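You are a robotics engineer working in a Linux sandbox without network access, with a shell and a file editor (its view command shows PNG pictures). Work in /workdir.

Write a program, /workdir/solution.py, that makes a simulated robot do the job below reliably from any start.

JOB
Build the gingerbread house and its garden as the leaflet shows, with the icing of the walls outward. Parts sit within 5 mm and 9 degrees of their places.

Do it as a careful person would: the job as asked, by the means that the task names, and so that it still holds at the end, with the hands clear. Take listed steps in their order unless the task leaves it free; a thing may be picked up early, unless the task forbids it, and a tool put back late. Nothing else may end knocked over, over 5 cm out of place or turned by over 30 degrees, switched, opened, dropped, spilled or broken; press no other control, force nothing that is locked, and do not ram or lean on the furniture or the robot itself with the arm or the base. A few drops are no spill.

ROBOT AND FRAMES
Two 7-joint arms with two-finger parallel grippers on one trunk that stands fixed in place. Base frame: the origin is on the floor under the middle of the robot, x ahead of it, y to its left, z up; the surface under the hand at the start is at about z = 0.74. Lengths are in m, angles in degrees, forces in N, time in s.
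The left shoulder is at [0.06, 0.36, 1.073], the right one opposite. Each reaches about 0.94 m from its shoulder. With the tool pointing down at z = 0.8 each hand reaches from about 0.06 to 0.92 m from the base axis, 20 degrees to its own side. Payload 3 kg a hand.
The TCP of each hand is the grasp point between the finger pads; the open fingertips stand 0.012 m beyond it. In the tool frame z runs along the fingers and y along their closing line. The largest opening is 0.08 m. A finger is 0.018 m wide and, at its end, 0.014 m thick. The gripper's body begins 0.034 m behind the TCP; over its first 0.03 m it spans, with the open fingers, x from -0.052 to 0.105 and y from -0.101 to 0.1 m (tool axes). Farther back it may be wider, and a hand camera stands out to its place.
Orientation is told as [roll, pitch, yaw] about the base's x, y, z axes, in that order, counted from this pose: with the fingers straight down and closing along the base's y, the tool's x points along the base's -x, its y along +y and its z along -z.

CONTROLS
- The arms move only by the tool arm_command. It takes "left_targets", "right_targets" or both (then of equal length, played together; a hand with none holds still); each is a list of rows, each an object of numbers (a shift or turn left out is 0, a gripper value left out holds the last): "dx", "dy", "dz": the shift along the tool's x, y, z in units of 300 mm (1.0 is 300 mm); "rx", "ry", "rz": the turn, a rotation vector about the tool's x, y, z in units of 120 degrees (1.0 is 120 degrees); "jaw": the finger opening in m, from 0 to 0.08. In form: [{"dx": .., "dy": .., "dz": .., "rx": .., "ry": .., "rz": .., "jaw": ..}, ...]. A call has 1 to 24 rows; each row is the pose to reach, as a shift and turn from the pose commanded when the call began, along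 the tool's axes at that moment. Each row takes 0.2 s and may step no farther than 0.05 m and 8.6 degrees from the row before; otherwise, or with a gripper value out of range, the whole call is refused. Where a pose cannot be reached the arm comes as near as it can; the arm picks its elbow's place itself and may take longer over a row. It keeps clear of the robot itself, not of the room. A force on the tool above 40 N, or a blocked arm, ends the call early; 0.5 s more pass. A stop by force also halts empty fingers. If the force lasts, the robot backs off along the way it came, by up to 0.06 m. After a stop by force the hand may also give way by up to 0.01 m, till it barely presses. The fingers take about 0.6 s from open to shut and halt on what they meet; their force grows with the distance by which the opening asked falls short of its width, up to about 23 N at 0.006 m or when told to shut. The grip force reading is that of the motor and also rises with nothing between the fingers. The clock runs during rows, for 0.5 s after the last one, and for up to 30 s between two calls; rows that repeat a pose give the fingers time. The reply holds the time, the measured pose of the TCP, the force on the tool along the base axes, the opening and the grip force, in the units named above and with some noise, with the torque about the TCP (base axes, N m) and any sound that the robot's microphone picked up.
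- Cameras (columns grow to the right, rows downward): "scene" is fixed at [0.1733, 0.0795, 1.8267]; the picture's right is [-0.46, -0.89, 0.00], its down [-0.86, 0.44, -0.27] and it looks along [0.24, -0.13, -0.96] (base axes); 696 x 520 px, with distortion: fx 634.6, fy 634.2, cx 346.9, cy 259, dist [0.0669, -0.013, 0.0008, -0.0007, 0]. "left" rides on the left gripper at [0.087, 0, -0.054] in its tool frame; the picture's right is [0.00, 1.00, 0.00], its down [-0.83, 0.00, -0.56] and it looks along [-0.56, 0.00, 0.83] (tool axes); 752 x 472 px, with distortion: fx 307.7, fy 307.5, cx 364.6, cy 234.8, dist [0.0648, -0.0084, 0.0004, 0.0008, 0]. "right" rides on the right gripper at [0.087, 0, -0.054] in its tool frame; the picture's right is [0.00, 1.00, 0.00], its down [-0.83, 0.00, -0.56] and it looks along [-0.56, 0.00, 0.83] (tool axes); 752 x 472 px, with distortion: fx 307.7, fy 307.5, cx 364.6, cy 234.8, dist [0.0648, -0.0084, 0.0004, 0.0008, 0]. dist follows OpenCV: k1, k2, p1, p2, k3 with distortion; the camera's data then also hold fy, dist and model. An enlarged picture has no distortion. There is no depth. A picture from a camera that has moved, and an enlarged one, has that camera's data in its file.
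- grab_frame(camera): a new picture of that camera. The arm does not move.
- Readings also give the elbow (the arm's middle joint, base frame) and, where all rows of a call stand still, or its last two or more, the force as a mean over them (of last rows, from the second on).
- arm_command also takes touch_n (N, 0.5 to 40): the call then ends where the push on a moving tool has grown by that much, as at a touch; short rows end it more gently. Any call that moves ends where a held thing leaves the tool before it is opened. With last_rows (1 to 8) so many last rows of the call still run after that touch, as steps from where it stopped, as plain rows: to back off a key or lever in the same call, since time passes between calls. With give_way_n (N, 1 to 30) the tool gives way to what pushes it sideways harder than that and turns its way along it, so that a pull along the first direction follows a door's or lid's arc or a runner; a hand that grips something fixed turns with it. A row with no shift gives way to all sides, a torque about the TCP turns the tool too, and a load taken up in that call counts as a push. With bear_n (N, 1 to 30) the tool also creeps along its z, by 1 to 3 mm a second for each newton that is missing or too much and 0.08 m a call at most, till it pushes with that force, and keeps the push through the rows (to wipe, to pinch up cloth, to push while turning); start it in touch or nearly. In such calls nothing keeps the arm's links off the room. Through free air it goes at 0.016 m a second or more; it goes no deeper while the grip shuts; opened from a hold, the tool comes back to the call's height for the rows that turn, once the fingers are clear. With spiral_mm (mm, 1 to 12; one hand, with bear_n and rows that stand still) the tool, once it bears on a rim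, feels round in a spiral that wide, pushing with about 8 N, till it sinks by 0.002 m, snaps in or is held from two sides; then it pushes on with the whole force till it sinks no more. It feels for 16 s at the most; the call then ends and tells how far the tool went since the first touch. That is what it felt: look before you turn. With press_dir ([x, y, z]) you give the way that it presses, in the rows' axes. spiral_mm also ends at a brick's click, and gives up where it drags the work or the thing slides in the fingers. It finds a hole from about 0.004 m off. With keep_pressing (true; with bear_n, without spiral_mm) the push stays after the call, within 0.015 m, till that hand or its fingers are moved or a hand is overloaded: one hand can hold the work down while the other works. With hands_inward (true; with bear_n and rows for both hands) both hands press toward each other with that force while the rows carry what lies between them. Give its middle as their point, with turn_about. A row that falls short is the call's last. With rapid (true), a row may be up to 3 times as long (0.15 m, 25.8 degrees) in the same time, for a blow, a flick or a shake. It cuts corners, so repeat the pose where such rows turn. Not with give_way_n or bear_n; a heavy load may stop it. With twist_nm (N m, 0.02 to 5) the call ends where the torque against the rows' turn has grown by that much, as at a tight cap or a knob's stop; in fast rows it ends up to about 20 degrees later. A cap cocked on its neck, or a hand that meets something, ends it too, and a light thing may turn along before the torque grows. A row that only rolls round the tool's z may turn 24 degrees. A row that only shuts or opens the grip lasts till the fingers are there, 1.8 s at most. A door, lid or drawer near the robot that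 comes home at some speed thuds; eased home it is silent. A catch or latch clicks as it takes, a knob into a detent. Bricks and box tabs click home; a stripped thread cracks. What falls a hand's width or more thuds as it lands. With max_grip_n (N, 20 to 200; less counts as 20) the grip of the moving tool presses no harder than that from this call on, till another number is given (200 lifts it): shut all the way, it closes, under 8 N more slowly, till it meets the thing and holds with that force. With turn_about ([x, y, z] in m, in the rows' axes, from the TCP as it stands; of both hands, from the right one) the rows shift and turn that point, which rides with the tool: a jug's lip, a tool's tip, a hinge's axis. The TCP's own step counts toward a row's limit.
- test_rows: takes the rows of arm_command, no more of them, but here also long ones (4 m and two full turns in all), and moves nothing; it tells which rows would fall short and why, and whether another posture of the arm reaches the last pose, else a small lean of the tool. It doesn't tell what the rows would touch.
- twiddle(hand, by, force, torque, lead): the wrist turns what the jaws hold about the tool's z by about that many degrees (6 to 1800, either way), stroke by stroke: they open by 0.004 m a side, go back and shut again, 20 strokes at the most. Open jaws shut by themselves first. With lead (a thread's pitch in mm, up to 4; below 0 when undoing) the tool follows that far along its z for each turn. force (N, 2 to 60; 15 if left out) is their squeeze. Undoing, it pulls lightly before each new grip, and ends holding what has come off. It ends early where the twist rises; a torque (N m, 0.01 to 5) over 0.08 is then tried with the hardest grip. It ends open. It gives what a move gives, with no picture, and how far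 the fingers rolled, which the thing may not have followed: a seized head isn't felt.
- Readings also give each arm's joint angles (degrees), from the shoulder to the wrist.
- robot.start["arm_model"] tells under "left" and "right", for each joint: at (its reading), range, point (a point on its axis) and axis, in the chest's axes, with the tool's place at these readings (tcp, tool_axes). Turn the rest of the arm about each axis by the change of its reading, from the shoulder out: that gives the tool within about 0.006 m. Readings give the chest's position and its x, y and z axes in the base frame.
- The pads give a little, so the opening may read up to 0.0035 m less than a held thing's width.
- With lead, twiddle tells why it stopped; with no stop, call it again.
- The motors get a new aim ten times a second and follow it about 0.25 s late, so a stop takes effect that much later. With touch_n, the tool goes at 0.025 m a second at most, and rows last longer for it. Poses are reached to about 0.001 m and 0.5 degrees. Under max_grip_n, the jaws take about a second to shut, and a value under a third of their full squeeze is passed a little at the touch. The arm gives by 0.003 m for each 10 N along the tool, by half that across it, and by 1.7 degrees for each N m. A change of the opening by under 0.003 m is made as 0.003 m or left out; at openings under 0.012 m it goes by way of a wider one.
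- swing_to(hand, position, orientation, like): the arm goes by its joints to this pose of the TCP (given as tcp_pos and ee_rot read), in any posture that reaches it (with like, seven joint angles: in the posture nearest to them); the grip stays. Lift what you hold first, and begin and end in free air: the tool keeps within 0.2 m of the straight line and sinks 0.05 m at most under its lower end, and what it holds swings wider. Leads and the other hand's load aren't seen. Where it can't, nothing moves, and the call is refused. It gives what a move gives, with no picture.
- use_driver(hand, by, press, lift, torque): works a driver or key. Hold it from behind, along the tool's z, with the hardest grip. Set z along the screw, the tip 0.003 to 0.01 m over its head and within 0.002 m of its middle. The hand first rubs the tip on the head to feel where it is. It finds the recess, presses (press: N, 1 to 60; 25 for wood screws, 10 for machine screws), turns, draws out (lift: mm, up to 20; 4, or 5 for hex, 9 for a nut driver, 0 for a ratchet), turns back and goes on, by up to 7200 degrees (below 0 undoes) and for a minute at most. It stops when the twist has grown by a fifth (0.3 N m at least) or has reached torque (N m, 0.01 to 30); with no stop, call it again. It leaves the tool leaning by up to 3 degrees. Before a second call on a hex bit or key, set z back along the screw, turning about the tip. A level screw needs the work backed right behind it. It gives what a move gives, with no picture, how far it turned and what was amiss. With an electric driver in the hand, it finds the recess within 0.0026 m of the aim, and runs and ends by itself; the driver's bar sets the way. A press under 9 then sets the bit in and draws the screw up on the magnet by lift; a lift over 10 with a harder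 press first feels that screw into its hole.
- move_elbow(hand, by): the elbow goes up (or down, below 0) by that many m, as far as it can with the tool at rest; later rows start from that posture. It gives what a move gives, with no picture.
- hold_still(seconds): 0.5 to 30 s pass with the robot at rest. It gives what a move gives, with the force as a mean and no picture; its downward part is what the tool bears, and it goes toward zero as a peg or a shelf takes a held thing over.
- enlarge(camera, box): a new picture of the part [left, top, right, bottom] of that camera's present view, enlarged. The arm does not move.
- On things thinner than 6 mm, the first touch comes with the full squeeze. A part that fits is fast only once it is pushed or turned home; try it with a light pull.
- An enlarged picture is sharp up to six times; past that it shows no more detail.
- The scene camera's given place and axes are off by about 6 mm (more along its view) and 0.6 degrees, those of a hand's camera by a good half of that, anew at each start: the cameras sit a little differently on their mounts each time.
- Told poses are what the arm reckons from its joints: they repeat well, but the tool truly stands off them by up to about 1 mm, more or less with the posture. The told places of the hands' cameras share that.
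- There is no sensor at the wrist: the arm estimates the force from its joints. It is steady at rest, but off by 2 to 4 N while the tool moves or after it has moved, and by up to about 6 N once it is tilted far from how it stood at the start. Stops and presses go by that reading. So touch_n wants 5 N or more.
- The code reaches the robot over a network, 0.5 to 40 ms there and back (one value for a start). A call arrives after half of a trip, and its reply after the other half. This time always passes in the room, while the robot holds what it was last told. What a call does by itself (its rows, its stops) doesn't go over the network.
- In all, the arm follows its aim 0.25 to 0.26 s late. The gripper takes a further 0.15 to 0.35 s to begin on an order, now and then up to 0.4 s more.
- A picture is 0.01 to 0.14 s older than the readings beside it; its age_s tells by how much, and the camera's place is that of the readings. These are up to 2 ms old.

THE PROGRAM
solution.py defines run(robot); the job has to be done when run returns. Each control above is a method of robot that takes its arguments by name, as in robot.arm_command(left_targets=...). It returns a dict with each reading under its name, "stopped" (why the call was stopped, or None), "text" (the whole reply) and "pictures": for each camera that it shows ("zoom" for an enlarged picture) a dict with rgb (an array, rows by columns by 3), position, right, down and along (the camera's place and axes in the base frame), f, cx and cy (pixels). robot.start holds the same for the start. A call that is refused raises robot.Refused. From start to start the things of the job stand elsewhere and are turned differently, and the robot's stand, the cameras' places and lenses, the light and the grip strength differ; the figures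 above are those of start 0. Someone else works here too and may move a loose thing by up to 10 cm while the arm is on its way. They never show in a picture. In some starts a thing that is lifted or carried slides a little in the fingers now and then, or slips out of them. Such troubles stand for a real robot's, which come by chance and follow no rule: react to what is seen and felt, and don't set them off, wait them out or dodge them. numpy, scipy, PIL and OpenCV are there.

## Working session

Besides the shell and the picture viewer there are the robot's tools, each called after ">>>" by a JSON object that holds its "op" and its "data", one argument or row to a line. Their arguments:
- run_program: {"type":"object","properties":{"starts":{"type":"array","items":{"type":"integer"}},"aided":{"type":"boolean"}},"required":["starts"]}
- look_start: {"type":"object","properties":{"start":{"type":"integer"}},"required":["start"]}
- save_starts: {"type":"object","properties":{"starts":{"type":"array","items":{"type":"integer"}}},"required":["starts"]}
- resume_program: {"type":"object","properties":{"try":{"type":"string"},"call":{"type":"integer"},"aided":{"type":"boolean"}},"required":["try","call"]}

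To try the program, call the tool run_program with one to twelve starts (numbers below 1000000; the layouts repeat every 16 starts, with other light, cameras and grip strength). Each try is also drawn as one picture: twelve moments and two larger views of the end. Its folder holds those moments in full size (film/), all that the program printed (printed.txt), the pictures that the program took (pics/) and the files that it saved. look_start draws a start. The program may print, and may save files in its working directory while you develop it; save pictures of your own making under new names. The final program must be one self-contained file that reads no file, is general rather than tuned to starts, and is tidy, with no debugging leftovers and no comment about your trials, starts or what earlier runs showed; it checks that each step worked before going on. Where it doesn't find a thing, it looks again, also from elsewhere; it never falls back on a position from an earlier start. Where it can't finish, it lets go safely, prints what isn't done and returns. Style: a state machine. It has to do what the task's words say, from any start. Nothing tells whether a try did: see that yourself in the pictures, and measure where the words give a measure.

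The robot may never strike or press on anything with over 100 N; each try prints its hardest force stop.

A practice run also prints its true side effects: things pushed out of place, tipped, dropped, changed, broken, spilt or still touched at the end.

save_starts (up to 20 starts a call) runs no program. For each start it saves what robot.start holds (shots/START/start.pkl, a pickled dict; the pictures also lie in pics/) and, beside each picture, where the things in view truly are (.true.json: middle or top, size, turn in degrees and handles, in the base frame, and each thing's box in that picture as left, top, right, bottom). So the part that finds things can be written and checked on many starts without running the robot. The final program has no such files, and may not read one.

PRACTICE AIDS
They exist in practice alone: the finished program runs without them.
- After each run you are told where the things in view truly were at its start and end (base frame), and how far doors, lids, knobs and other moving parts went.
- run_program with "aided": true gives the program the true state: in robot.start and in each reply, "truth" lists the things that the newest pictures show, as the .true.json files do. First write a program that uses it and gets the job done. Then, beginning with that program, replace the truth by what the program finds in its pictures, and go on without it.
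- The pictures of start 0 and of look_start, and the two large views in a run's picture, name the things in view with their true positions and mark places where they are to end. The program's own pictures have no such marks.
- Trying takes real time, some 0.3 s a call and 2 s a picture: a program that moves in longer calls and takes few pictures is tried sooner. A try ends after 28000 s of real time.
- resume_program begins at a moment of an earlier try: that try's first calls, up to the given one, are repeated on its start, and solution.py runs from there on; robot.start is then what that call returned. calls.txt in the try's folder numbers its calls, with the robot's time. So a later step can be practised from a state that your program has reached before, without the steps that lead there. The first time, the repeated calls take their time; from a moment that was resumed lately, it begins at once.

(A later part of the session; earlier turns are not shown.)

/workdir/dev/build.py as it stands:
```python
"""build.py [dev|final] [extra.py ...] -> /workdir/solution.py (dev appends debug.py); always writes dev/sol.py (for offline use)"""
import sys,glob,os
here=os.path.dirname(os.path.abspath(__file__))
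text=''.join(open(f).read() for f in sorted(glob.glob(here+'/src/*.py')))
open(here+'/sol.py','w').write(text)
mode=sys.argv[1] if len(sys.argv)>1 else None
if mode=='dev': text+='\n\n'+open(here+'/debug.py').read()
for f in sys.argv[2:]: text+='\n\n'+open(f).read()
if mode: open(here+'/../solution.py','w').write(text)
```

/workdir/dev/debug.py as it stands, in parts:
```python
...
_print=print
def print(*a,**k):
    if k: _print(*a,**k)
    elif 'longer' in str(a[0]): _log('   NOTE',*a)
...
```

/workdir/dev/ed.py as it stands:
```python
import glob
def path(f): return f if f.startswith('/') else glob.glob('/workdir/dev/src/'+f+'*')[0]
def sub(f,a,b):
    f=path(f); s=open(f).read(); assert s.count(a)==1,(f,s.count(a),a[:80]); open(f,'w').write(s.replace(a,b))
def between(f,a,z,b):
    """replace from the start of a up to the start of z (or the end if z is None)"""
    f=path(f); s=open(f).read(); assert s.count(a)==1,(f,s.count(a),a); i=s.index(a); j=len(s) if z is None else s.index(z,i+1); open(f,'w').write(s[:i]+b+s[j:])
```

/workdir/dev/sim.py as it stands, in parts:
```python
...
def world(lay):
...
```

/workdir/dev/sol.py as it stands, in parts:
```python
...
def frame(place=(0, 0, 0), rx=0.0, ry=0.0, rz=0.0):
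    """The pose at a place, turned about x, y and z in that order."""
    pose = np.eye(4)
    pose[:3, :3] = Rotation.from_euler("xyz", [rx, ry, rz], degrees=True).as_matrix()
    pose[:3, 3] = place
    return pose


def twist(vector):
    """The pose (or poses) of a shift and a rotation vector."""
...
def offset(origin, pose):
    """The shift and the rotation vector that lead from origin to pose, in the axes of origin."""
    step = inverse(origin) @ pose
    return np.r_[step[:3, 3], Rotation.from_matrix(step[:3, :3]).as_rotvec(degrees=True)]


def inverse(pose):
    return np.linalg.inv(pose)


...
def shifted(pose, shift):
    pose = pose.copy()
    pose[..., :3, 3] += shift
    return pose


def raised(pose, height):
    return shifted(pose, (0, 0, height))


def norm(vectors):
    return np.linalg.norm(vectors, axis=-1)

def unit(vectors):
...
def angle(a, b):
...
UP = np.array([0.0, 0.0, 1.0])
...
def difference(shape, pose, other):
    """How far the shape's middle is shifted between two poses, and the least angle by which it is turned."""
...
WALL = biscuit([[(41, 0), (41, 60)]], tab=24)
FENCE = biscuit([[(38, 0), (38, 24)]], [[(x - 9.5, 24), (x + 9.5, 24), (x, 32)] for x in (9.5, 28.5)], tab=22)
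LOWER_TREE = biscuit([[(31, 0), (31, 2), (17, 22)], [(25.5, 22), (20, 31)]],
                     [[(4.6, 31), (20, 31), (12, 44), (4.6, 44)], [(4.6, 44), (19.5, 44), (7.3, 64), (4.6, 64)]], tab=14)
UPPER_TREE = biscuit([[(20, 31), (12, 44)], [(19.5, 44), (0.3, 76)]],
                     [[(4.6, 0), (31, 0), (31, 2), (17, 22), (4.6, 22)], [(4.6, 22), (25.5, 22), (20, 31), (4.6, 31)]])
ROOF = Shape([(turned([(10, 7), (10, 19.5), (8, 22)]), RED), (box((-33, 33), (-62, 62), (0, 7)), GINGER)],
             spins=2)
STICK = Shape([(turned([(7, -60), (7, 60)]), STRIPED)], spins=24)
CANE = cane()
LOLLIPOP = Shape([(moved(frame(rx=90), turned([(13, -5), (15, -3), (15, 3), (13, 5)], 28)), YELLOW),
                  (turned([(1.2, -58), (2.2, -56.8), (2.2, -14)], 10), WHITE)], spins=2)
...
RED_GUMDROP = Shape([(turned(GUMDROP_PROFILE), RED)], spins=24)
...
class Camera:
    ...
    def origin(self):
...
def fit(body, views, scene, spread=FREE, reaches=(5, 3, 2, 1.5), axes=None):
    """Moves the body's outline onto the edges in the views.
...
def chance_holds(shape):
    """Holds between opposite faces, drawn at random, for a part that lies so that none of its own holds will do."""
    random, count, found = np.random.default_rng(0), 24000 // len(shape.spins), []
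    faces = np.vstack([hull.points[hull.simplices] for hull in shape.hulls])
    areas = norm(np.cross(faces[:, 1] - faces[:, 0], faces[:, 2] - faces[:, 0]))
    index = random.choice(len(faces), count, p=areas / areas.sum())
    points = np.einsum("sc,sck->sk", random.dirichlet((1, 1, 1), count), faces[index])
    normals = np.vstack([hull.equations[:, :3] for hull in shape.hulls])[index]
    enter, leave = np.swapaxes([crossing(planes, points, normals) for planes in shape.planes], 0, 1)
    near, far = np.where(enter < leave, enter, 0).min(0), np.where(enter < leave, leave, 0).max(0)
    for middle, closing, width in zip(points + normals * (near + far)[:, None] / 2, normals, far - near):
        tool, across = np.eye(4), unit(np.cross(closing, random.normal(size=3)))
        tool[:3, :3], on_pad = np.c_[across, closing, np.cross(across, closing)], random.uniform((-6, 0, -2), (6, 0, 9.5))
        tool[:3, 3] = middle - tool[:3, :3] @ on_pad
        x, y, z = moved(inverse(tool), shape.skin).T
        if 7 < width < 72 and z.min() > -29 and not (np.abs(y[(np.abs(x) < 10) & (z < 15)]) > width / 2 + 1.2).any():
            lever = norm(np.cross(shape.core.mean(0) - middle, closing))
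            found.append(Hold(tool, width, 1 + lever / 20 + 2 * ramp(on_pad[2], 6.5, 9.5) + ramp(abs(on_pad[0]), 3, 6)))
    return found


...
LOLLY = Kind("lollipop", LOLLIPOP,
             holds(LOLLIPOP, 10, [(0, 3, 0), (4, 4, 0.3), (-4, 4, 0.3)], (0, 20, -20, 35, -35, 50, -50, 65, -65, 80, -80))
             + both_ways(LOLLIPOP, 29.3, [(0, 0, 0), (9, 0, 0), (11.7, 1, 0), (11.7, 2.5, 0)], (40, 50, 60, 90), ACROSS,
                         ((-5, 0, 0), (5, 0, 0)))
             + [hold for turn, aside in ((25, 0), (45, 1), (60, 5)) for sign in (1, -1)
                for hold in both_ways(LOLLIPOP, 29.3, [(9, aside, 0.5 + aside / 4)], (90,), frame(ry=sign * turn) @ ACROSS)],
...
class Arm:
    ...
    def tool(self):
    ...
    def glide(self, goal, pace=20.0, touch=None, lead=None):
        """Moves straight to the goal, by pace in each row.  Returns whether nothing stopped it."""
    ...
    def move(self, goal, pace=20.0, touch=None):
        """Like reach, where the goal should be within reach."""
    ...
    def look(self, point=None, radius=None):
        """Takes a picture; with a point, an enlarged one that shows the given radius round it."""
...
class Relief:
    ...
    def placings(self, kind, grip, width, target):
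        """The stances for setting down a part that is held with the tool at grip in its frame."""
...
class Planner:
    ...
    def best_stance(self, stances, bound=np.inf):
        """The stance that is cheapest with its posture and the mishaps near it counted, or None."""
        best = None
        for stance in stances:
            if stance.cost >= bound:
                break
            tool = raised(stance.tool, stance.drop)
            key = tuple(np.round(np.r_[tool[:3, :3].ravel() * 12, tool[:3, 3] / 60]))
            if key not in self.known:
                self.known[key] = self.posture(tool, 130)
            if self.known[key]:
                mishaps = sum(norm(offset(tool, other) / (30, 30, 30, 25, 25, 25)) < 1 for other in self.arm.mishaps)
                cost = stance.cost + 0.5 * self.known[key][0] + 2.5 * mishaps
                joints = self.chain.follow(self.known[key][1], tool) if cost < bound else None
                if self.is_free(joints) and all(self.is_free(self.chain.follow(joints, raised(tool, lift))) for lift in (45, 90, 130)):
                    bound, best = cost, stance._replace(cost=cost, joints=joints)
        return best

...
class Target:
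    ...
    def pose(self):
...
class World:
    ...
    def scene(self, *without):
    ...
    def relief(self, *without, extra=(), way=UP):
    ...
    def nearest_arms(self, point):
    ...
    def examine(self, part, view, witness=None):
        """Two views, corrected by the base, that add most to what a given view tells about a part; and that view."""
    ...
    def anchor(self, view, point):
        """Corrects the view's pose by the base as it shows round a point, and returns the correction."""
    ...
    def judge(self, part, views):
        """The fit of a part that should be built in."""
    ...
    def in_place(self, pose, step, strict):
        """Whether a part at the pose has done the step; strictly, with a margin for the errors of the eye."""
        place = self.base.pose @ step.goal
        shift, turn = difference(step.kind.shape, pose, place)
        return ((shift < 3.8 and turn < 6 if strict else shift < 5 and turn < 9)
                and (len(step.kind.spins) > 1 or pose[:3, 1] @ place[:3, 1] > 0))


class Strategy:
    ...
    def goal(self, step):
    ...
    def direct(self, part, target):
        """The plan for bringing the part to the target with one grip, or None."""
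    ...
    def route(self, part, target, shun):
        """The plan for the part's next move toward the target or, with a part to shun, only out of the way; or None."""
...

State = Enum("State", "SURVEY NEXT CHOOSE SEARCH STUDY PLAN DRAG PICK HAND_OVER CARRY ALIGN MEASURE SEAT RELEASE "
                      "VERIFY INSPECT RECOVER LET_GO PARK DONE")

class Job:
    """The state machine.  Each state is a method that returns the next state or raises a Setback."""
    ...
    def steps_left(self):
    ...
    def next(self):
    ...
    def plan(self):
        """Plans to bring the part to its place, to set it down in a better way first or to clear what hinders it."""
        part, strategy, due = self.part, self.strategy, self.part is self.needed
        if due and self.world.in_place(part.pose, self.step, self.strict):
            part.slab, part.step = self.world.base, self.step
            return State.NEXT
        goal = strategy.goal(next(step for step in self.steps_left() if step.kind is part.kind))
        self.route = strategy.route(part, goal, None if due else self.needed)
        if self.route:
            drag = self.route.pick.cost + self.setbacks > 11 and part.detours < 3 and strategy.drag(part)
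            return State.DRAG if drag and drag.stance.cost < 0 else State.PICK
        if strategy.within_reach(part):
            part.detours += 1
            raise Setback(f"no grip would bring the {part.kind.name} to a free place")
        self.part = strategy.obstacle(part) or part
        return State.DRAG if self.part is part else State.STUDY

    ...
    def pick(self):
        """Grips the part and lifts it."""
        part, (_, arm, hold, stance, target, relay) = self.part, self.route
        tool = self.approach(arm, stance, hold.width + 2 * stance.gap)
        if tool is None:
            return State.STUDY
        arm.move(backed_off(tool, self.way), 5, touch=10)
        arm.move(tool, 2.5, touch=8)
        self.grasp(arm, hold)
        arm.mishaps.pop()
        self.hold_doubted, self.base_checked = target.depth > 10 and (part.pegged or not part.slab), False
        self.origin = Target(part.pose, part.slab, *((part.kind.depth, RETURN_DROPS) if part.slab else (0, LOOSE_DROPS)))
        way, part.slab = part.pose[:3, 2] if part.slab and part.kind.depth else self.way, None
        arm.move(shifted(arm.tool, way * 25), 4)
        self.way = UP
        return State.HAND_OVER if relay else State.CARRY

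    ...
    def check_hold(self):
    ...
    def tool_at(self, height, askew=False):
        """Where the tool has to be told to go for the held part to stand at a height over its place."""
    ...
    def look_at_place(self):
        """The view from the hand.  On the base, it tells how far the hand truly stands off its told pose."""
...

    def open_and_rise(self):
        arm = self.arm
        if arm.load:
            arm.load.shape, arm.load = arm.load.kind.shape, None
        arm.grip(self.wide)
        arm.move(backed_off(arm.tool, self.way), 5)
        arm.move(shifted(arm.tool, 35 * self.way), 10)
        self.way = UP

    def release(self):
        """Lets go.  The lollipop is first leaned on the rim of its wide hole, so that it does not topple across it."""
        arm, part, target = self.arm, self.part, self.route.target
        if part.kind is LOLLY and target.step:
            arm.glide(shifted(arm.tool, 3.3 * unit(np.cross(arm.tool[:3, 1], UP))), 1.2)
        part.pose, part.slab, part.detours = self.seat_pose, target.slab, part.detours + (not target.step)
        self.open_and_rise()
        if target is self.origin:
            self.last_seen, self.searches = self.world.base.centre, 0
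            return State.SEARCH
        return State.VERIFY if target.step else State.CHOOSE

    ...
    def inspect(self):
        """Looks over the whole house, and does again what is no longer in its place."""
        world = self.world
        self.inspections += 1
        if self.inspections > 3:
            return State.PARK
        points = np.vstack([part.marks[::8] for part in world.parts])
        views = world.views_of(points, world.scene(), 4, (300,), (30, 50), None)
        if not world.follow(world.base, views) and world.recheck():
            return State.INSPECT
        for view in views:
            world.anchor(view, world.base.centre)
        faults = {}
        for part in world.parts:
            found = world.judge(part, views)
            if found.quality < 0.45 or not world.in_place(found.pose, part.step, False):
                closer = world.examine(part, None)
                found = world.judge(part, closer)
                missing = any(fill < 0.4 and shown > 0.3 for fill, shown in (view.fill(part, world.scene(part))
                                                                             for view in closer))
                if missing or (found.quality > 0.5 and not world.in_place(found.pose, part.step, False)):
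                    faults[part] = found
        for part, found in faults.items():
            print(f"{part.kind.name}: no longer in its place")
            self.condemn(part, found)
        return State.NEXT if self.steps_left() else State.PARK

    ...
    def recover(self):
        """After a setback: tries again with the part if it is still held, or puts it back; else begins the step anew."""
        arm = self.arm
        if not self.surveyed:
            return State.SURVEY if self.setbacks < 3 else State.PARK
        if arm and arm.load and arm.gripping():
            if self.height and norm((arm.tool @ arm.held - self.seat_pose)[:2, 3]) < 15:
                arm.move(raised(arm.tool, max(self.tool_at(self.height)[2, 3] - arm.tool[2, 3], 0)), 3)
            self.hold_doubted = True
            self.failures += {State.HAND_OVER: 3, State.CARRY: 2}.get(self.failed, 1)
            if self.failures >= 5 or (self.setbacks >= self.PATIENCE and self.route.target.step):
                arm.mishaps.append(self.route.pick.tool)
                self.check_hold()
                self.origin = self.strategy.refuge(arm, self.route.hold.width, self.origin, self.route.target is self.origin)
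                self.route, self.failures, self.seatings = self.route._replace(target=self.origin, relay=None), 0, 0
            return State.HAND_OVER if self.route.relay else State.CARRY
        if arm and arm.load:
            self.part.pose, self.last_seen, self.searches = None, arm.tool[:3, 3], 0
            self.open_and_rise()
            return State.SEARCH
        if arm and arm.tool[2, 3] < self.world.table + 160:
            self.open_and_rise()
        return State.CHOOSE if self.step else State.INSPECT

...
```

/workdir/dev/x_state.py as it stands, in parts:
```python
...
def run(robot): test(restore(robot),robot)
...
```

```bash
cd /workdir/dev; cat > e.py <<'EOF'
from ed import *
sub('70','''"SURVEY NEXT CHOOSE SEARCH STUDY PLAN DRAG PICK HAND_OVER CARRY ALIGN MEASURE SEAT RELEASE "
                      "VERIFY INSPECT RECOVER LET_GO PARK DONE")''','''"SURVEY NEXT CHOOSE SEARCH STUDY PLAN DRAG PICK HAND_OVER CARRY ALIGN MEASURE SEAT "
                      "STRAIGHTEN RELEASE VERIFY INSPECT RECOVER LET_GO PARK DONE")''')
sub('70','''        way, part.slab = part.pose[:3, 2] if part.slab and part.kind.depth else self.way, None
''','''        if part.kind is LOLLY and target.step and part.slab is target.slab and difference(LOLLIPOP, part.pose, target.pose)[1] < 16:
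            return State.STRAIGHTEN
        way, part.slab = part.pose[:3, 2] if part.slab and part.kind.depth else self.way, None
''')
sub('70','''    def open_and_rise(self):''','''    def straighten(self):
        """Rights the lollipop that leans in its hole, without lifting it."""
        self.seat_pose = min(self.route.target.pose @ LOLLY.spins, key=lambda pose: norm(offset(pose, self.part.pose)))
        self.short, self.witnessed = 0, False
        self.look_at_place()
        self.arm.move(self.tool_at(0), 1.2, touch=10)
        self.check_hold()
        return State.RELEASE

    def open_and_rise(self):''')
sub('70','''            self.part.pose, self.last_seen, self.searches = None, arm.tool[:3, 3], 0
''','''            self.part.pose, self.part.slab, self.last_seen, self.searches = None, None, arm.tool[:3, 3], 0
            arm.glide(raised(arm.tool, 5), 5)
''')
EOF
python e.py
cat > b1.py <<'EOF'
def test(j,robot):
    w=j.world; part=[p for p in w.parts if p.kind is LOLLY][0]; step=part.step
    def meas():
        f=w.judge(part,w.examine(part,None)); P=inverse(w.base.pose)@f.pose; part.pose=f.pose
        return P[:2,3]-(-116,-38),angle(P[:3,2],UP)
    def again():
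        v=[j.arm.look(part.centre,70)]; w.anchor(v[0],part.foot); f=fit(part,v,w.scene(part),(0.3,0.3,0.3,5,5,1),axes=part.mouth); P=inverse(w.base.pose)@f.pose
        return P[:2,3]-(-116,-38)
    def release(self):
        arm=self.arm; c=unit(arm.tool[:3,1]*(1,1,0)); x=unit(np.cross(c,UP))
        d,s,t={'A':(c,0,0),'B':(c,1.0,1.3),'C':(x,1.8,0),'D':(c,2.5,0),'E':(x,3.3,0)}[self.mode]
        rim=np.r_[self.seat_pose[:2,3],w.base.pose[2,3]]
        self.d=(inverse(w.base.pose)[:3,:3]@d)[:2]
        if s: arm.glide(twist(np.r_[rim+s*d,t*np.cross(UP,d)])@frame(-rim)@arm.tool,1.2)
        part.pose,part.slab=self.seat_pose,w.base; self.open_and_rise()
    for mode in 'BDACBDACBDE':
        j.step,j.part,j.needed,j.mode=step,part,part,mode; part.step=None
        h0,a0=meas()
        j.route=j.strategy.direct(part,j.strategy.goal(step))
        s=j.pick()
        if s is not State.STRAIGHTEN: _print(mode,s); break
        j.straighten(); release(j)
        h1,a1=meas(); j.arm=w.nearest_arms(part.centre)[0]; g0=again()
        for _ in range(2): robot.hold_still(seconds=30)
        g1=again()
        _print(mode,'w',j.route.hold.width,'d',j.d.round(1),'from',h0.round(1),round(a0),'to',h1.round(1),round(a1),'60s:',(g1-g0).round(1))
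EOF
python mk.py 047_start118 b1.py; cd ..; python dev/build.py dev dev/x_state.py
```

```text
(no output)
```

>>> {"op": "resume_program", "data": {
  "try": "047_start118",
  "call": 822
}}

```text
start 118: the program crashed; ended at 1433 s after 22 calls; force stops 0; side effects: none; picture: runs/050_start118/film.png
truly, at the start (base frame, m): iced house base middle [0.584, -0.016, 0.75], turned -91.0 degrees; back gable middle [0.654, 0.319, 0.798], turned -88.0 degrees; front gable middle [0.602, 0.233, 0.798], turned -88.0 degrees; side wall middle [0.544, 0.326, 0.781], turned -88.0 degrees; side wall middle [0.548, 0.22, 0.781], turned -88.0 degrees; lower tree half middle [0.489, 0.324, 0.783], turned -88.0 degrees; gingerbread fence middle [0.434, 0.322, 0.767], turned -88.0 degrees; lower tree half middle [0.493, 0.218, 0.783], turned -88.0 degrees; gingerbread fence middle [0.438, 0.216, 0.767], turned -88.0 degrees; upper tree half middle [0.658, 0.207, 0.782], turned -88.0 degrees; roof panel middle [0.615, -0.272, 0.769], turned -89.0 degrees; candy cane middle [0.477, -0.259, 0.782], turned -89.0 degrees; upper tree half middle [0.599, 0.345, 0.782], turned -88.0 degrees; roof panel middle [0.663, -0.387, 0.769], turned 150.0 degrees; candy cane middle [0.479, -0.395, 0.782], turned -89.0 degrees; sugar stick middle [0.526, -0.325, 0.765], turned -89.0 degrees
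truly, at the end (base frame, m): iced house base middle [0.621, 0.003, 0.75], turned -78.0 degrees; back gable middle [0.696, 0.019, 0.8], turned 102.0 degrees; front gable middle [0.602, -0.001, 0.8], turned -78.0 degrees; side wall middle [0.642, 0.049, 0.783], turned -168.0 degrees; side wall middle [0.66, -0.032, 0.783], turned 12.0 degrees; lower tree half middle [0.641, 0.117, 0.785], turned 102.0 degrees; gingerbread fence middle [0.512, 0.079, 0.769], turned -78.0 degrees; lower tree half middle [0.687, -0.093, 0.785], turned -78.0 degrees; gingerbread fence middle [0.554, -0.112, 0.769], turned -78.0 degrees; upper tree half middle [0.687, -0.093, 0.798], turned -168.0 degrees; roof panel middle [0.672, 0.053, 0.842], turned -92.0 degrees; candy cane middle [0.587, -0.082, 0.784], turned -77.0 degrees; upper tree half middle [0.64, 0.117, 0.798], turned 12.0 degrees; roof panel middle [0.66, -0.026, 0.844], turned -78.0 degrees; candy cane middle [0.552, 0.065, 0.784], turned 111.0 degrees; sugar stick middle [0.66, 0.015, 0.857], turned 5.0 degrees
Traceback (most recent call last):
  File "solution.py", line 2728, in run
    def run(robot): test(restore(robot),robot)
                    ~~~~^^^^^^^^^^^^^^^^^^^^^^
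  File "solution.py", line 2750, in test
    j.straighten(); release(j)
                    ~~~~~~~^^^
  File "solution.py", line 2743, in release
    part.pose,part.slab=self.seat_pose,w.base; self.open_and_rise()
                                               ~~~~~~~~~~~~~~~~~~^^
  File "solution.py", line 2498, in open_and_rise
    arm.move(backed_off(arm.tool, self.way), 5)
    ~~~~~~~~^^^^^^^^^^^^^^^^^^^^^^^^^^^^^^^^^^^
  File "solution.py", line 1165, in move
    raise Setback(f"the {self.name} hand fell short")
<run_path>.Setback: the left hand fell short
```

```bash
cd /workdir; cat runs/050_start118/log.txt | cut -c1-220; tail -30 runs/050_start118/calls.txt | cut -c1-220; ls runs/050_start118/film runs/050_start118/pics
```

```text
   #0 anchor BASE v[3] q=0.86/0.86 s22 d=[ 0.8  0.2  0.1 -0.  -0.   0.1]
   #1 anchor BASE v[7] q=0.49/0.80 s40 d=[ 1.1 -0.7 -0.4 -0.   0.  -0. ]
   #2 judge LOLLIPOP v[7, 3] q=0.66/0.58 s40 d=[ 2.8 -0.8  0.2  1.2  3.   0.9]
   #3 judge LOLLIPOP v[7, 3] q=0.80/0.88 s47 d=[ 3.1 -0.5  0.3  3.3  4.1  1.3]
11 PICK call 7 clock 1404
   #4 approach LOLLIPOP v[12] q=0.99/0.99 s28 d=[ 0.9 -0.2  0.1 -0.1 -0.  -0.5]
11 STRAIGHTEN call 15 clock 1420
   #5 follow BASE v[17] q=0.81/0.81 s28 d=[ 0.4  1.5 -1.  -0.  -0.   0. ]
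   #6 anchor BASE v[17] q=0.79/0.79 s27 d=[ 0.4  1.4 -1.  -0.  -0.   0. ]
815 1379.0 s swing_to
816 1380.7 s swing_to
817 1381.8 s hold_still
818 1381.8 s enlarge
819 1384.7 s swing_to
820 1385.8 s hold_still
821 1385.8 s enlarge
822 1392.5 s swing_to
823 1396.6 s swing_to
824 1397.7 s hold_still
825 1397.7 s enlarge
826 1401.0 s swing_to
827 1403.4 s swing_to
828 1404.4 s hold_still
829 1404.5 s enlarge
830 1407.3 s arm_command
831 1411.1 s swing_to
832 1413.3 s arm_command
833 1414.3 s hold_still
834 1414.3 s enlarge
835 1416.4 s arm_command
836 1418.5 s arm_command
837 1420.1 s arm_command
838 1421.1 s hold_still
839 1421.2 s grab_frame
840 1426.6 s arm_command
841 1428.3 s arm_command
842 1429.3 s arm_command
843 1431.7 s arm_command
844 1433.0 s arm_command
runs/050_start118/film:
00_1386s.png
01_1386s.png
02_1386s.png
03_1386s.png
04_1386s.png
05_1386s.png
06_1433s.png
07_1433s.png
08_1433s.png
09_1433s.png
10_1433s.png
11_1433s.png

runs/050_start118/pics:
884_zoom.json
884_zoom.png
888_zoom.json
888_zoom.png
893_zoom.json
893_zoom.png
898_left.json
898_left.png
```

View /workdir/runs/050_start118/film.png

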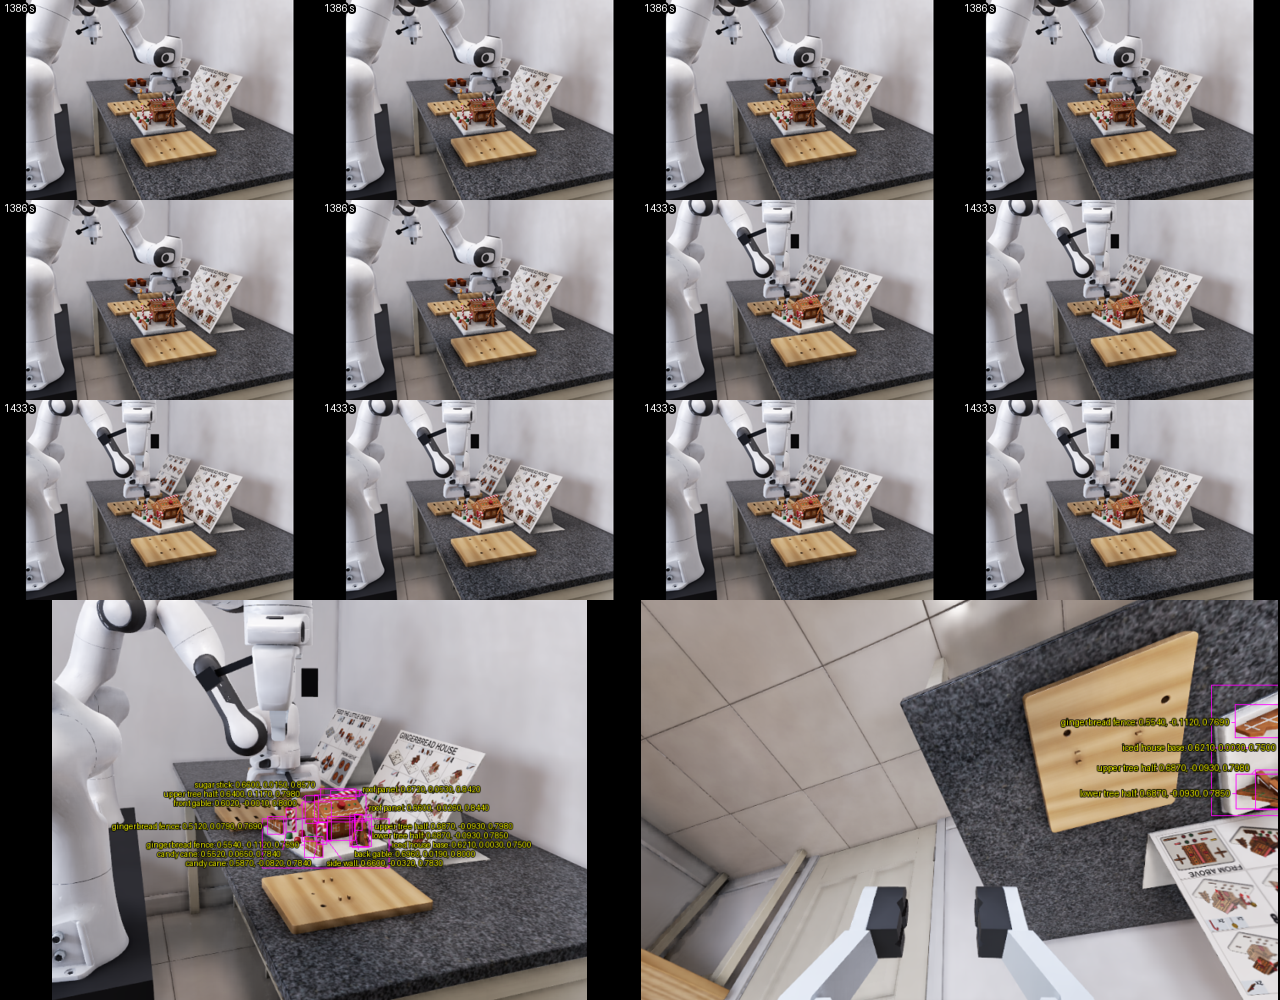

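```bash
cd /workdir/dev; cat > e.py <<'EOF'
from ed import *
sub('70','''        if part.kind is LOLLY and target.step and part.slab is target.slab and difference(LOLLIPOP, part.pose, target.pose)[1] < 16:
            return State.STRAIGHTEN
''','''        if part.kind is LOLLY and target.step and part.slab is target.slab:
            for self.stance in self.world.relief(part).placings(LOLLY, hold.tool, hold.width, target):
                if norm(offset(arm.tool, self.stance.tool)) < 20 and not self.stance.drop:
                    return State.STRAIGHTEN
''')
between('70','''        self.seat_pose = min(self.route.target.pose @ LOLLY.spins''','''        self.look_at_place()
        self.arm.move(self.tool_at(0), 1.2''','''        self.seat_pose, self.wide = self.stance.tool @ self.arm.held, self.route.hold.width + 2 * self.stance.gap
        self.short, self.witnessed = 0, False
''')
EOF
python e.py; python mk.py 047_start118 b1.py; cd ..; python dev/build.py dev dev/x_state.py
```

```text
(no output)
```

>>> {"op": "resume_program", "data": {
  "try": "047_start118",
  "call": 822
}}

```text
start 118: the program ran to its end; ended at 2555 s after 374 calls; force stops 0; side effects: none; picture: runs/051_start118/film.png
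truly, at the start (base frame, m): iced house base middle [0.584, -0.016, 0.75], turned -91.0 degrees; back gable middle [0.654, 0.319, 0.798], turned -88.0 degrees; front gable middle [0.602, 0.233, 0.798], turned -88.0 degrees; side wall middle [0.544, 0.326, 0.781], turned -88.0 degrees; side wall middle [0.548, 0.22, 0.781], turned -88.0 degrees; lower tree half middle [0.489, 0.324, 0.783], turned -88.0 degrees; gingerbread fence middle [0.434, 0.322, 0.767], turned -88.0 degrees; lower tree half middle [0.493, 0.218, 0.783], turned -88.0 degrees; gingerbread fence middle [0.438, 0.216, 0.767], turned -88.0 degrees; upper tree half middle [0.658, 0.207, 0.782], turned -88.0 degrees; roof panel middle [0.615, -0.272, 0.769], turned -89.0 degrees; candy cane middle [0.477, -0.259, 0.782], turned -89.0 degrees; upper tree half middle [0.599, 0.345, 0.782], turned -88.0 degrees; roof panel middle [0.663, -0.387, 0.769], turned 150.0 degrees; candy cane middle [0.479, -0.395, 0.782], turned -89.0 degrees; sugar stick middle [0.526, -0.325, 0.765], turned -89.0 degrees
truly, at the end (base frame, m): iced house base middle [0.584, -0.017, 0.75], turned -91.0 degrees; back gable middle [0.66, -0.017, 0.8], turned 89.0 degrees; front gable middle [0.568, -0.016, 0.8], turned -91.0 degrees; side wall middle [0.615, 0.025, 0.783], turned 178.0 degrees; side wall middle [0.613, -0.059, 0.783], turned -1.0 degrees; lower tree half middle [0.63, 0.09, 0.785], turned 89.0 degrees; gingerbread fence middle [0.496, 0.083, 0.769], turned -91.0 degrees; lower tree half middle [0.626, -0.125, 0.785], turned -91.0 degrees; gingerbread fence middle [0.492, -0.112, 0.769], turned -91.0 degrees; upper tree half middle [0.626, -0.125, 0.798], turned 179.0 degrees; roof panel middle [0.615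, 0.02, 0.844], turned -91.0 degrees; candy cane middle [0.531, -0.091, 0.784], turned -90.0 degrees; upper tree half middle [0.629, 0.09, 0.798], turned -1.0 degrees; roof panel middle [0.613, -0.053, 0.844], turned -91.0 degrees; candy cane middle [0.534, 0.06, 0.784], turned 89.0 degrees; sugar stick middle [0.615, -0.017, 0.861], turned -1.0 degrees
B w 10 d [0. 1.] from [ 3.3 -3.8] 9 to [-2.6  1.6] 3 60s: [-0.  -0.1]
D w 10 d [-0.  1.] from [-2.9  0.8] 3 to [ 4.2 -3. ] 7 60s: [-0.   0.1]
A w 10 d [-0.  1.] from [ 3.7 -3. ] 5 to [-1.7  4.7] 5 60s: [ 0.  -0.2]
C w 10 d [1. 0.] from [-2.   4.2] 4 to [ 7.  -0.3] 8 60s: [ 0.  -0.2]
B w 10 d [-0.  1.] from [ 6.3 -0.6] 8 to [6.8 2.9] 9 60s: [0.  0.1]
D w 10 d [-0.  1.] from [6.6 2.1] 8 to [0.6 1.6] 1 60s: [-0.  -0.3]
A w 10 d [0. 1.] from [0.5 1.6] 1 to [2.5 0.5] 3 60s: [0. 0.]
C w 10 d [1. 0.] from [2.3 0. ] 3 to [ 3.5 -0.1] 4 60s: [0.  0.1]
B w 10 d [0. 1.] from [ 3.1 -0.4] 4 to [1.5 2.3] 2 60s: [-0.  0.]
D w 10 d [0. 1.] from [1.6 1.1] 2 to [2.6 2.6] 3 60s: [ 0. -0.]
E w 10 d [1. 0.] from [-0.3  1.9] 1 to [2.9 1.2] 3 60s: [ 0. -0.]
```

```bash
cd /workdir/dev; grep -h "cost" ../runs/047_*/log.txt | grep " w " | awk '{for(i=1;i<=NF;i++) if($i=="cost"){k=$1" "$2; c[k]=c[k]" "$(i+1)}} END{for(k in c) print k, c[k]}' | python -c "
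import sys,numpy as np
for l in sys.stdin:
    p=l.split(); v=np.array(p[2:],float); print(p[:2],len(v),np.percentile(v,[10,50,90,100]).round(1))"
cat > e.py <<'EOF'
from ed import *
sub('70','''        if due and self.world.in_place(part.pose, self.step, self.strict):
            part.slab, part.step = self.world.base, self.step
            return State.NEXT
        goal = strategy.goal(next(step for step in self.steps_left() if step.kind is part.kind))
''','''        goal = strategy.goal(next(step for step in self.steps_left() if step.kind is part.kind))
        if due and self.world.in_place(part.pose, self.step, False):
            self.route = None if self.world.in_place(part.pose, self.step, self.strict) else strategy.direct(part, goal)
            if self.route and self.route.cost < 12:
                return State.PICK
            part.slab, part.step = self.world.base, self.step
            return State.NEXT
''')
sub('70','''            arm.glide(shifted(arm.tool, 3.3 * unit(np.cross(arm.tool[:3, 1], UP))), 1.2)
''','''            across = unit(np.cross(arm.tool[:3, 1], UP))
            arm.glide(shifted(arm.tool, across * np.copysign(3.3, -across @ self.origin.pose[:3, 2])), 1.2)
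''')
sub('70','''        if self.inspections > 3:''','''        if self.inspections > 4:''')
sub('70','''            found = world.judge(part, views)
            if found.quality < 0.45 or not world.in_place(found.pose, part.step, False):''','''            found, strict = world.judge(part, views), part.kind is LOLLY and self.inspections < 3
            if found.quality < 0.45 or not world.in_place(found.pose, part.step, strict):''')
sub('70','''(found.quality > 0.5 and not world.in_place(found.pose, part.step, False))''','''(found.quality > 0.5 and not world.in_place(found.pose, part.step, strict))''')
sub('65','''        shift, turn = difference(step.kind.shape, pose, place)
        return ((shift < 3.8 and turn < 6 if strict else shift < 5 and turn < 9)
''','''        shift, turn = difference(step.kind.shape, pose, place)
        head = norm(pose[:3, 3] - place[:3, 3]) if step.kind is LOLLY else 0
        return ((shift < 3.8 and turn < 6 and head < 4.5 if strict else shift < 5 and turn < 9)
''')
sub('60','''2.5 * mishaps''','''mishaps * (1.5 + mishaps)''')
sub('40','''    for middle, closing, width in zip(points + normals * (near + far)[:, None] / 2, normals, far - near):
''','''    planes = np.vstack(shape.planes)
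    sides = [planes[np.abs((points + normals * end[:, None]) @ planes[:, :3].T + planes[:, 3]).argmin(1), :3] for end in (near, far)]
    parallel = np.maximum(angle(sides[0], -normals), angle(sides[1], normals)) < 22
    middles = points + normals * (near + far)[:, None] / 2
    for middle, closing, width in zip(middles[parallel], normals[parallel], (far - near)[parallel]):
''')
sub('40','''"""Holds between opposite faces, drawn''','''"""Holds between parallel faces, drawn''')
EOF
python build.py; python - <<'EOF'
import time,sol
for n in 'GABLE WALL LOWER_TREE UPPER_TREE FENCE ROOF STICK CANE LOLLIPOP RED_GUMDROP'.split():
    t=time.time(); h=sol.chance_holds(getattr(sol,n)); print(n,len(h),sum(x.width>12 for x in h),round(time.time()-t,1),end='; ')
EOF
python e.py; python build.py; echo; python - <<'EOF'
import time,sol
for n in 'GABLE WALL LOWER_TREE UPPER_TREE FENCE ROOF STICK CANE LOLLIPOP RED_GUMDROP'.split():
    t=time.time(); h=sol.chance_holds(getattr(sol,n)); print(n,len(h),sum(x.width>12 for x in h),round(time.time()-t,1),end='; ')
EOF
```

```text
['fence', 'right'] 5 [ 3.8  5.5  9.9 12.3]
['lollipop', 'right'] 23 [2.9 5.7 6.8 9.8]
['roof', 'panel'] 25 [1.1 1.4 2.3 2.4]
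['back', 'gable'] 12 [0.7 0.8 1.1 1.1]
['lollipop', 'left'] 12 [1.4 1.8 7.7 9.1]
['candy', 'cane'] 25 [1.7 2.3 3.7 6.7]
['upper', 'tree'] 26 [ 2.   2.2  2.4 10.2]
['front', 'gable'] 13 [0.5 0.6 1.1 8.5]
['green', 'gumdrop'] 33 [2.9 6.2 7.7 8.9]
['lower', 'tree'] 35 [ 1.   1.4  8.4 11.9]
['red', 'gumdrop'] 29 [ 3.6  6.3  6.9 12.6]
['fence', 'left'] 22 [2.8 3.8 5.8 6.7]
['sugar', 'stick'] 14 [ 4.5  5.2  6.2 16.7]
['side', 'wall'] 24 [0.7 0.9 1.6 2.2]
GABLE 1749 5 1.3; WALL 2824 94 1.3; LOWER_TREE 2862 80 1.4; UPPER_TREE 3047 120 1.2; FENCE 3554 151 1.3; ROOF 2445 523 1.3; STICK 448 448 0.1; CANE 5021 1 2.7; LOLLIPOP 4233 1052 1.4; RED_GUMDROP 690 690 0.2; 
GABLE 1712 6 1.1; WALL 2765 96 1.2; LOWER_TREE 2833 37 0.9; UPPER_TREE 2872 55 0.9; FENCE 3339 21 0.8; ROOF 512 512 0.3; STICK 448 448 0.2; CANE 4920 0 2.1; LOLLIPOP 4234 1067 1.1; RED_GUMDROP 652 652 0.1; 
```

```bash
cd /workdir/dev; sed -n 135,167p src/20_shapes.py; grep -n "def crossing" -A14 src/20_shapes.py
```

```text
        pieces.append(np.vstack([box((-tab, tab), (-4, 4), (0, -11)), box((3 - tab, tab - 3), (-1.5, 1.5), (-14,))]))
    return Shape([(corners, GINGER) for corners in pieces], spins=2)


def slot(x, y, half_x, half_y):
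    return np.array([(x + i * half_x, y + j * half_y, -1.3) for i, j in ((1, 1), (-1, 1), (-1, -1), (1, -1))])


def bore(x, y, radius):
    return turned([(radius, -1.3)], 16 if radius > 4 else 10) + (x, y, 0)


def cane():
    bend = [(12 - 12 * np.cos(a), 0, 46 + 12 * np.sin(a)) for a in np.linspace(0, np.pi, 7)]
    spine = np.array([(0, 0, -14)] + bend + [(24, 0, 39.5)], float)
    return Shape([(rod(a - unit(b - a) * (a[2] > 0), b, 4.9), STRIPED) for a, b in zip(spine, spine[1:])])


GABLE = biscuit([[(46, 0), (46, 63.3), (2.2, 94)]],
                [[(46, 38), (58.5, 45.5), (56, 56.3), (46, 63.3)],
                 [(58.5, 45.5), (66.5, 57.5), (61, 61.5), (56, 56.3)]], tab=30)
WALL = biscuit([[(41, 0), (41, 60)]], tab=24)
FENCE = biscuit([[(38, 0), (38, 24)]], [[(x - 9.5, 24), (x + 9.5, 24), (x, 32)] for x in (9.5, 28.5)], tab=22)
LOWER_TREE = biscuit([[(31, 0), (31, 2), (17, 22)], [(25.5, 22), (20, 31)]],
                     [[(4.6, 31), (20, 31), (12, 44), (4.6, 44)], [(4.6, 44), (19.5, 44), (7.3, 64), (4.6, 64)]], tab=14)
UPPER_TREE = biscuit([[(20, 31), (12, 44)], [(19.5, 44), (0.3, 76)]],
                     [[(4.6, 0), (31, 0), (31, 2), (17, 22), (4.6, 22)], [(4.6, 22), (25.5, 22), (20, 31), (4.6, 31)]])
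ROOF = Shape([(turned([(10, 7), (10, 19.5), (8, 22)]), RED), (box((-33, 33), (-62, 62), (0, 7)), GINGER)],
             spins=2)
STICK = Shape([(turned([(7, -60), (7, 60)]), STRIPED)], spins=24)
CANE = cane()
LOLLIPOP = Shape([(moved(frame(rx=90), turned([(13, -5), (15, -3), (15, 3), (13, 5)], 28)), YELLOW),
                  (turned([(1.2, -58), (2.2, -56.8), (2.2, -14)], 10), WHITE)], spins=2)
```

```bash
cd /workdir/dev; cat > e.py <<'EOF'
from ed import *
between('40','''    planes = np.vstack(shape.planes)
    sides''','''    for middle, closing, width in zip(middles''','''    planes, middles = np.vstack(shape.planes), points + normals * (near + far)[:, None] / 2
    ends = points + normals * np.array([near, far])[..., None]
    sides = planes[np.abs(ends @ planes[:, :3].T + planes[:, 3]).argmin(-1), :3]
    parallel = (np.abs((sides * normals).sum(-1)) > 0.92).all(0)
''')
sub('40','if 7 < width < 72','if 6.5 < width < 72')
EOF
python e.py; python build.py; python - <<'EOF'
import time,sol,resource
for n in 'GABLE WALL LOWER_TREE UPPER_TREE FENCE ROOF STICK CANE LOLLIPOP RED_GUMDROP'.split():
    t=time.time(); h=sol.chance_holds(getattr(sol,n)); print(n,len(h),sum(x.width>12 for x in h),round(time.time()-t,1),end='; ')
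print(resource.getrusage(0).ru_maxrss/1e3)
print(sorted((round(x.width,1),x.tool[:3,3].round().tolist(),x.tool[:3,1].round(1).tolist()) for x in sol.chance_holds(sol.LOWER_TREE) if x.width>12)[::4])
EOF
cat > b2.py <<'EOF'
def test(j,robot):
    j.surveyed=True; Job.survey=lambda self: State.NEXT
    j.run()
    part=[p for p in j.world.parts if p.kind is LOLLY][0]; P=inverse(j.world.base.pose)@part.pose
    _print(P[:2,3]-(-116,-38),angle(P[:3,2],UP),j.inspections)
EOF
python mk.py 047_start118 b2.py; cd ..; python dev/build.py dev dev/x_state.py
```

```text
GABLE 1713 6 1.0; WALL 2765 96 1.1; LOWER_TREE 2833 37 0.7; UPPER_TREE 2872 55 0.7; FENCE 3339 21 0.8; ROOF 2365 505 1.1; STICK 448 448 0.1; CANE 4920 0 1.8; LOLLIPOP 4234 1067 1.0; RED_GUMDROP 652 652 0.1; 207.0
[(np.float64(28.0), [-0.0, -1.0, -17.0], [1.0, 0.0, 0.0]), (np.float64(28.0), [-0.0, 4.0, -17.0], [1.0, 0.0, 0.0]), (np.float64(28.0), [0.0, 14.0, -14.0], [-1.0, 0.0, 0.0]), (np.float64(62.0), [0.0, -6.0, -2.0], [-1.0, -0.0, -0.0]), (np.float64(62.0), [-0.0, -3.0, -2.0], [1.0, 0.0, 0.0]), (np.float64(62.0), [-0.0, -2.0, 2.0], [1.0, 0.0, 0.0]), (np.float64(62.0), [-0.0, 1.0, 2.0], [1.0, 0.0, 0.0]), (np.float64(62.0), [-0.0, 2.0, 7.0], [1.0, 0.0, 0.0]), (np.float64(62.0), [-0.0, 3.0, -1.0], [1.0, 0.0, 0.0]), (np.float64(62.0), [0.0, 8.0, 8.0], [-1.0, -0.0, -0.0])]
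```

>>> {"op": "resume_program", "data": {
  "try": "047_start118",
  "call": 822
}}

```text
start 118: the program ran to its end; ended at 1669 s after 151 calls; force stops 0; side effects: none; picture: runs/052_start118/film.png
truly, at the start (base frame, m): iced house base middle [0.584, -0.016, 0.75], turned -91.0 degrees; back gable middle [0.654, 0.319, 0.798], turned -88.0 degrees; front gable middle [0.602, 0.233, 0.798], turned -88.0 degrees; side wall middle [0.544, 0.326, 0.781], turned -88.0 degrees; side wall middle [0.548, 0.22, 0.781], turned -88.0 degrees; lower tree half middle [0.489, 0.324, 0.783], turned -88.0 degrees; gingerbread fence middle [0.434, 0.322, 0.767], turned -88.0 degrees; lower tree half middle [0.493, 0.218, 0.783], turned -88.0 degrees; gingerbread fence middle [0.438, 0.216, 0.767], turned -88.0 degrees; upper tree half middle [0.658, 0.207, 0.782], turned -88.0 degrees; roof panel middle [0.615, -0.272, 0.769], turned -89.0 degrees; candy cane middle [0.477, -0.259, 0.782], turned -89.0 degrees; upper tree half middle [0.599, 0.345, 0.782], turned -88.0 degrees; roof panel middle [0.663, -0.387, 0.769], turned 150.0 degrees; candy cane middle [0.479, -0.395, 0.782], turned -89.0 degrees; sugar stick middle [0.526, -0.325, 0.765], turned -89.0 degrees
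truly, at the end (base frame, m): iced house base middle [0.584, -0.017, 0.75], turned -91.0 degrees; back gable middle [0.66, -0.017, 0.8], turned 89.0 degrees; front gable middle [0.568, -0.016, 0.8], turned -91.0 degrees; side wall middle [0.615, 0.025, 0.783], turned 178.0 degrees; side wall middle [0.613, -0.059, 0.783], turned -1.0 degrees; lower tree half middle [0.63, 0.091, 0.785], turned 89.0 degrees; gingerbread fence middle [0.496, 0.083, 0.769], turned -91.0 degrees; lower tree half middle [0.626, -0.125, 0.785], turned -91.0 degrees; gingerbread fence middle [0.492, -0.113, 0.769], turned -91.0 degrees; upper tree half middle [0.626, -0.125, 0.798], turned 179.0 degrees; roof panel middle [0.615, 0.02, 0.844], turned -91.0 degrees; candy cane middle [0.531, -0.091, 0.784], turned -91.0 degrees; upper tree half middle [0.629, 0.09, 0.798], turned -1.0 degrees; roof panel middle [0.613, -0.053, 0.844], turned -91.0 degrees; candy cane middle [0.534, 0.06, 0.784], turned 89.0 degrees; sugar stick middle [0.615, -0.016, 0.861], turned -1.0 degrees
[4.2 0.3] 4.955657136267368 2
```

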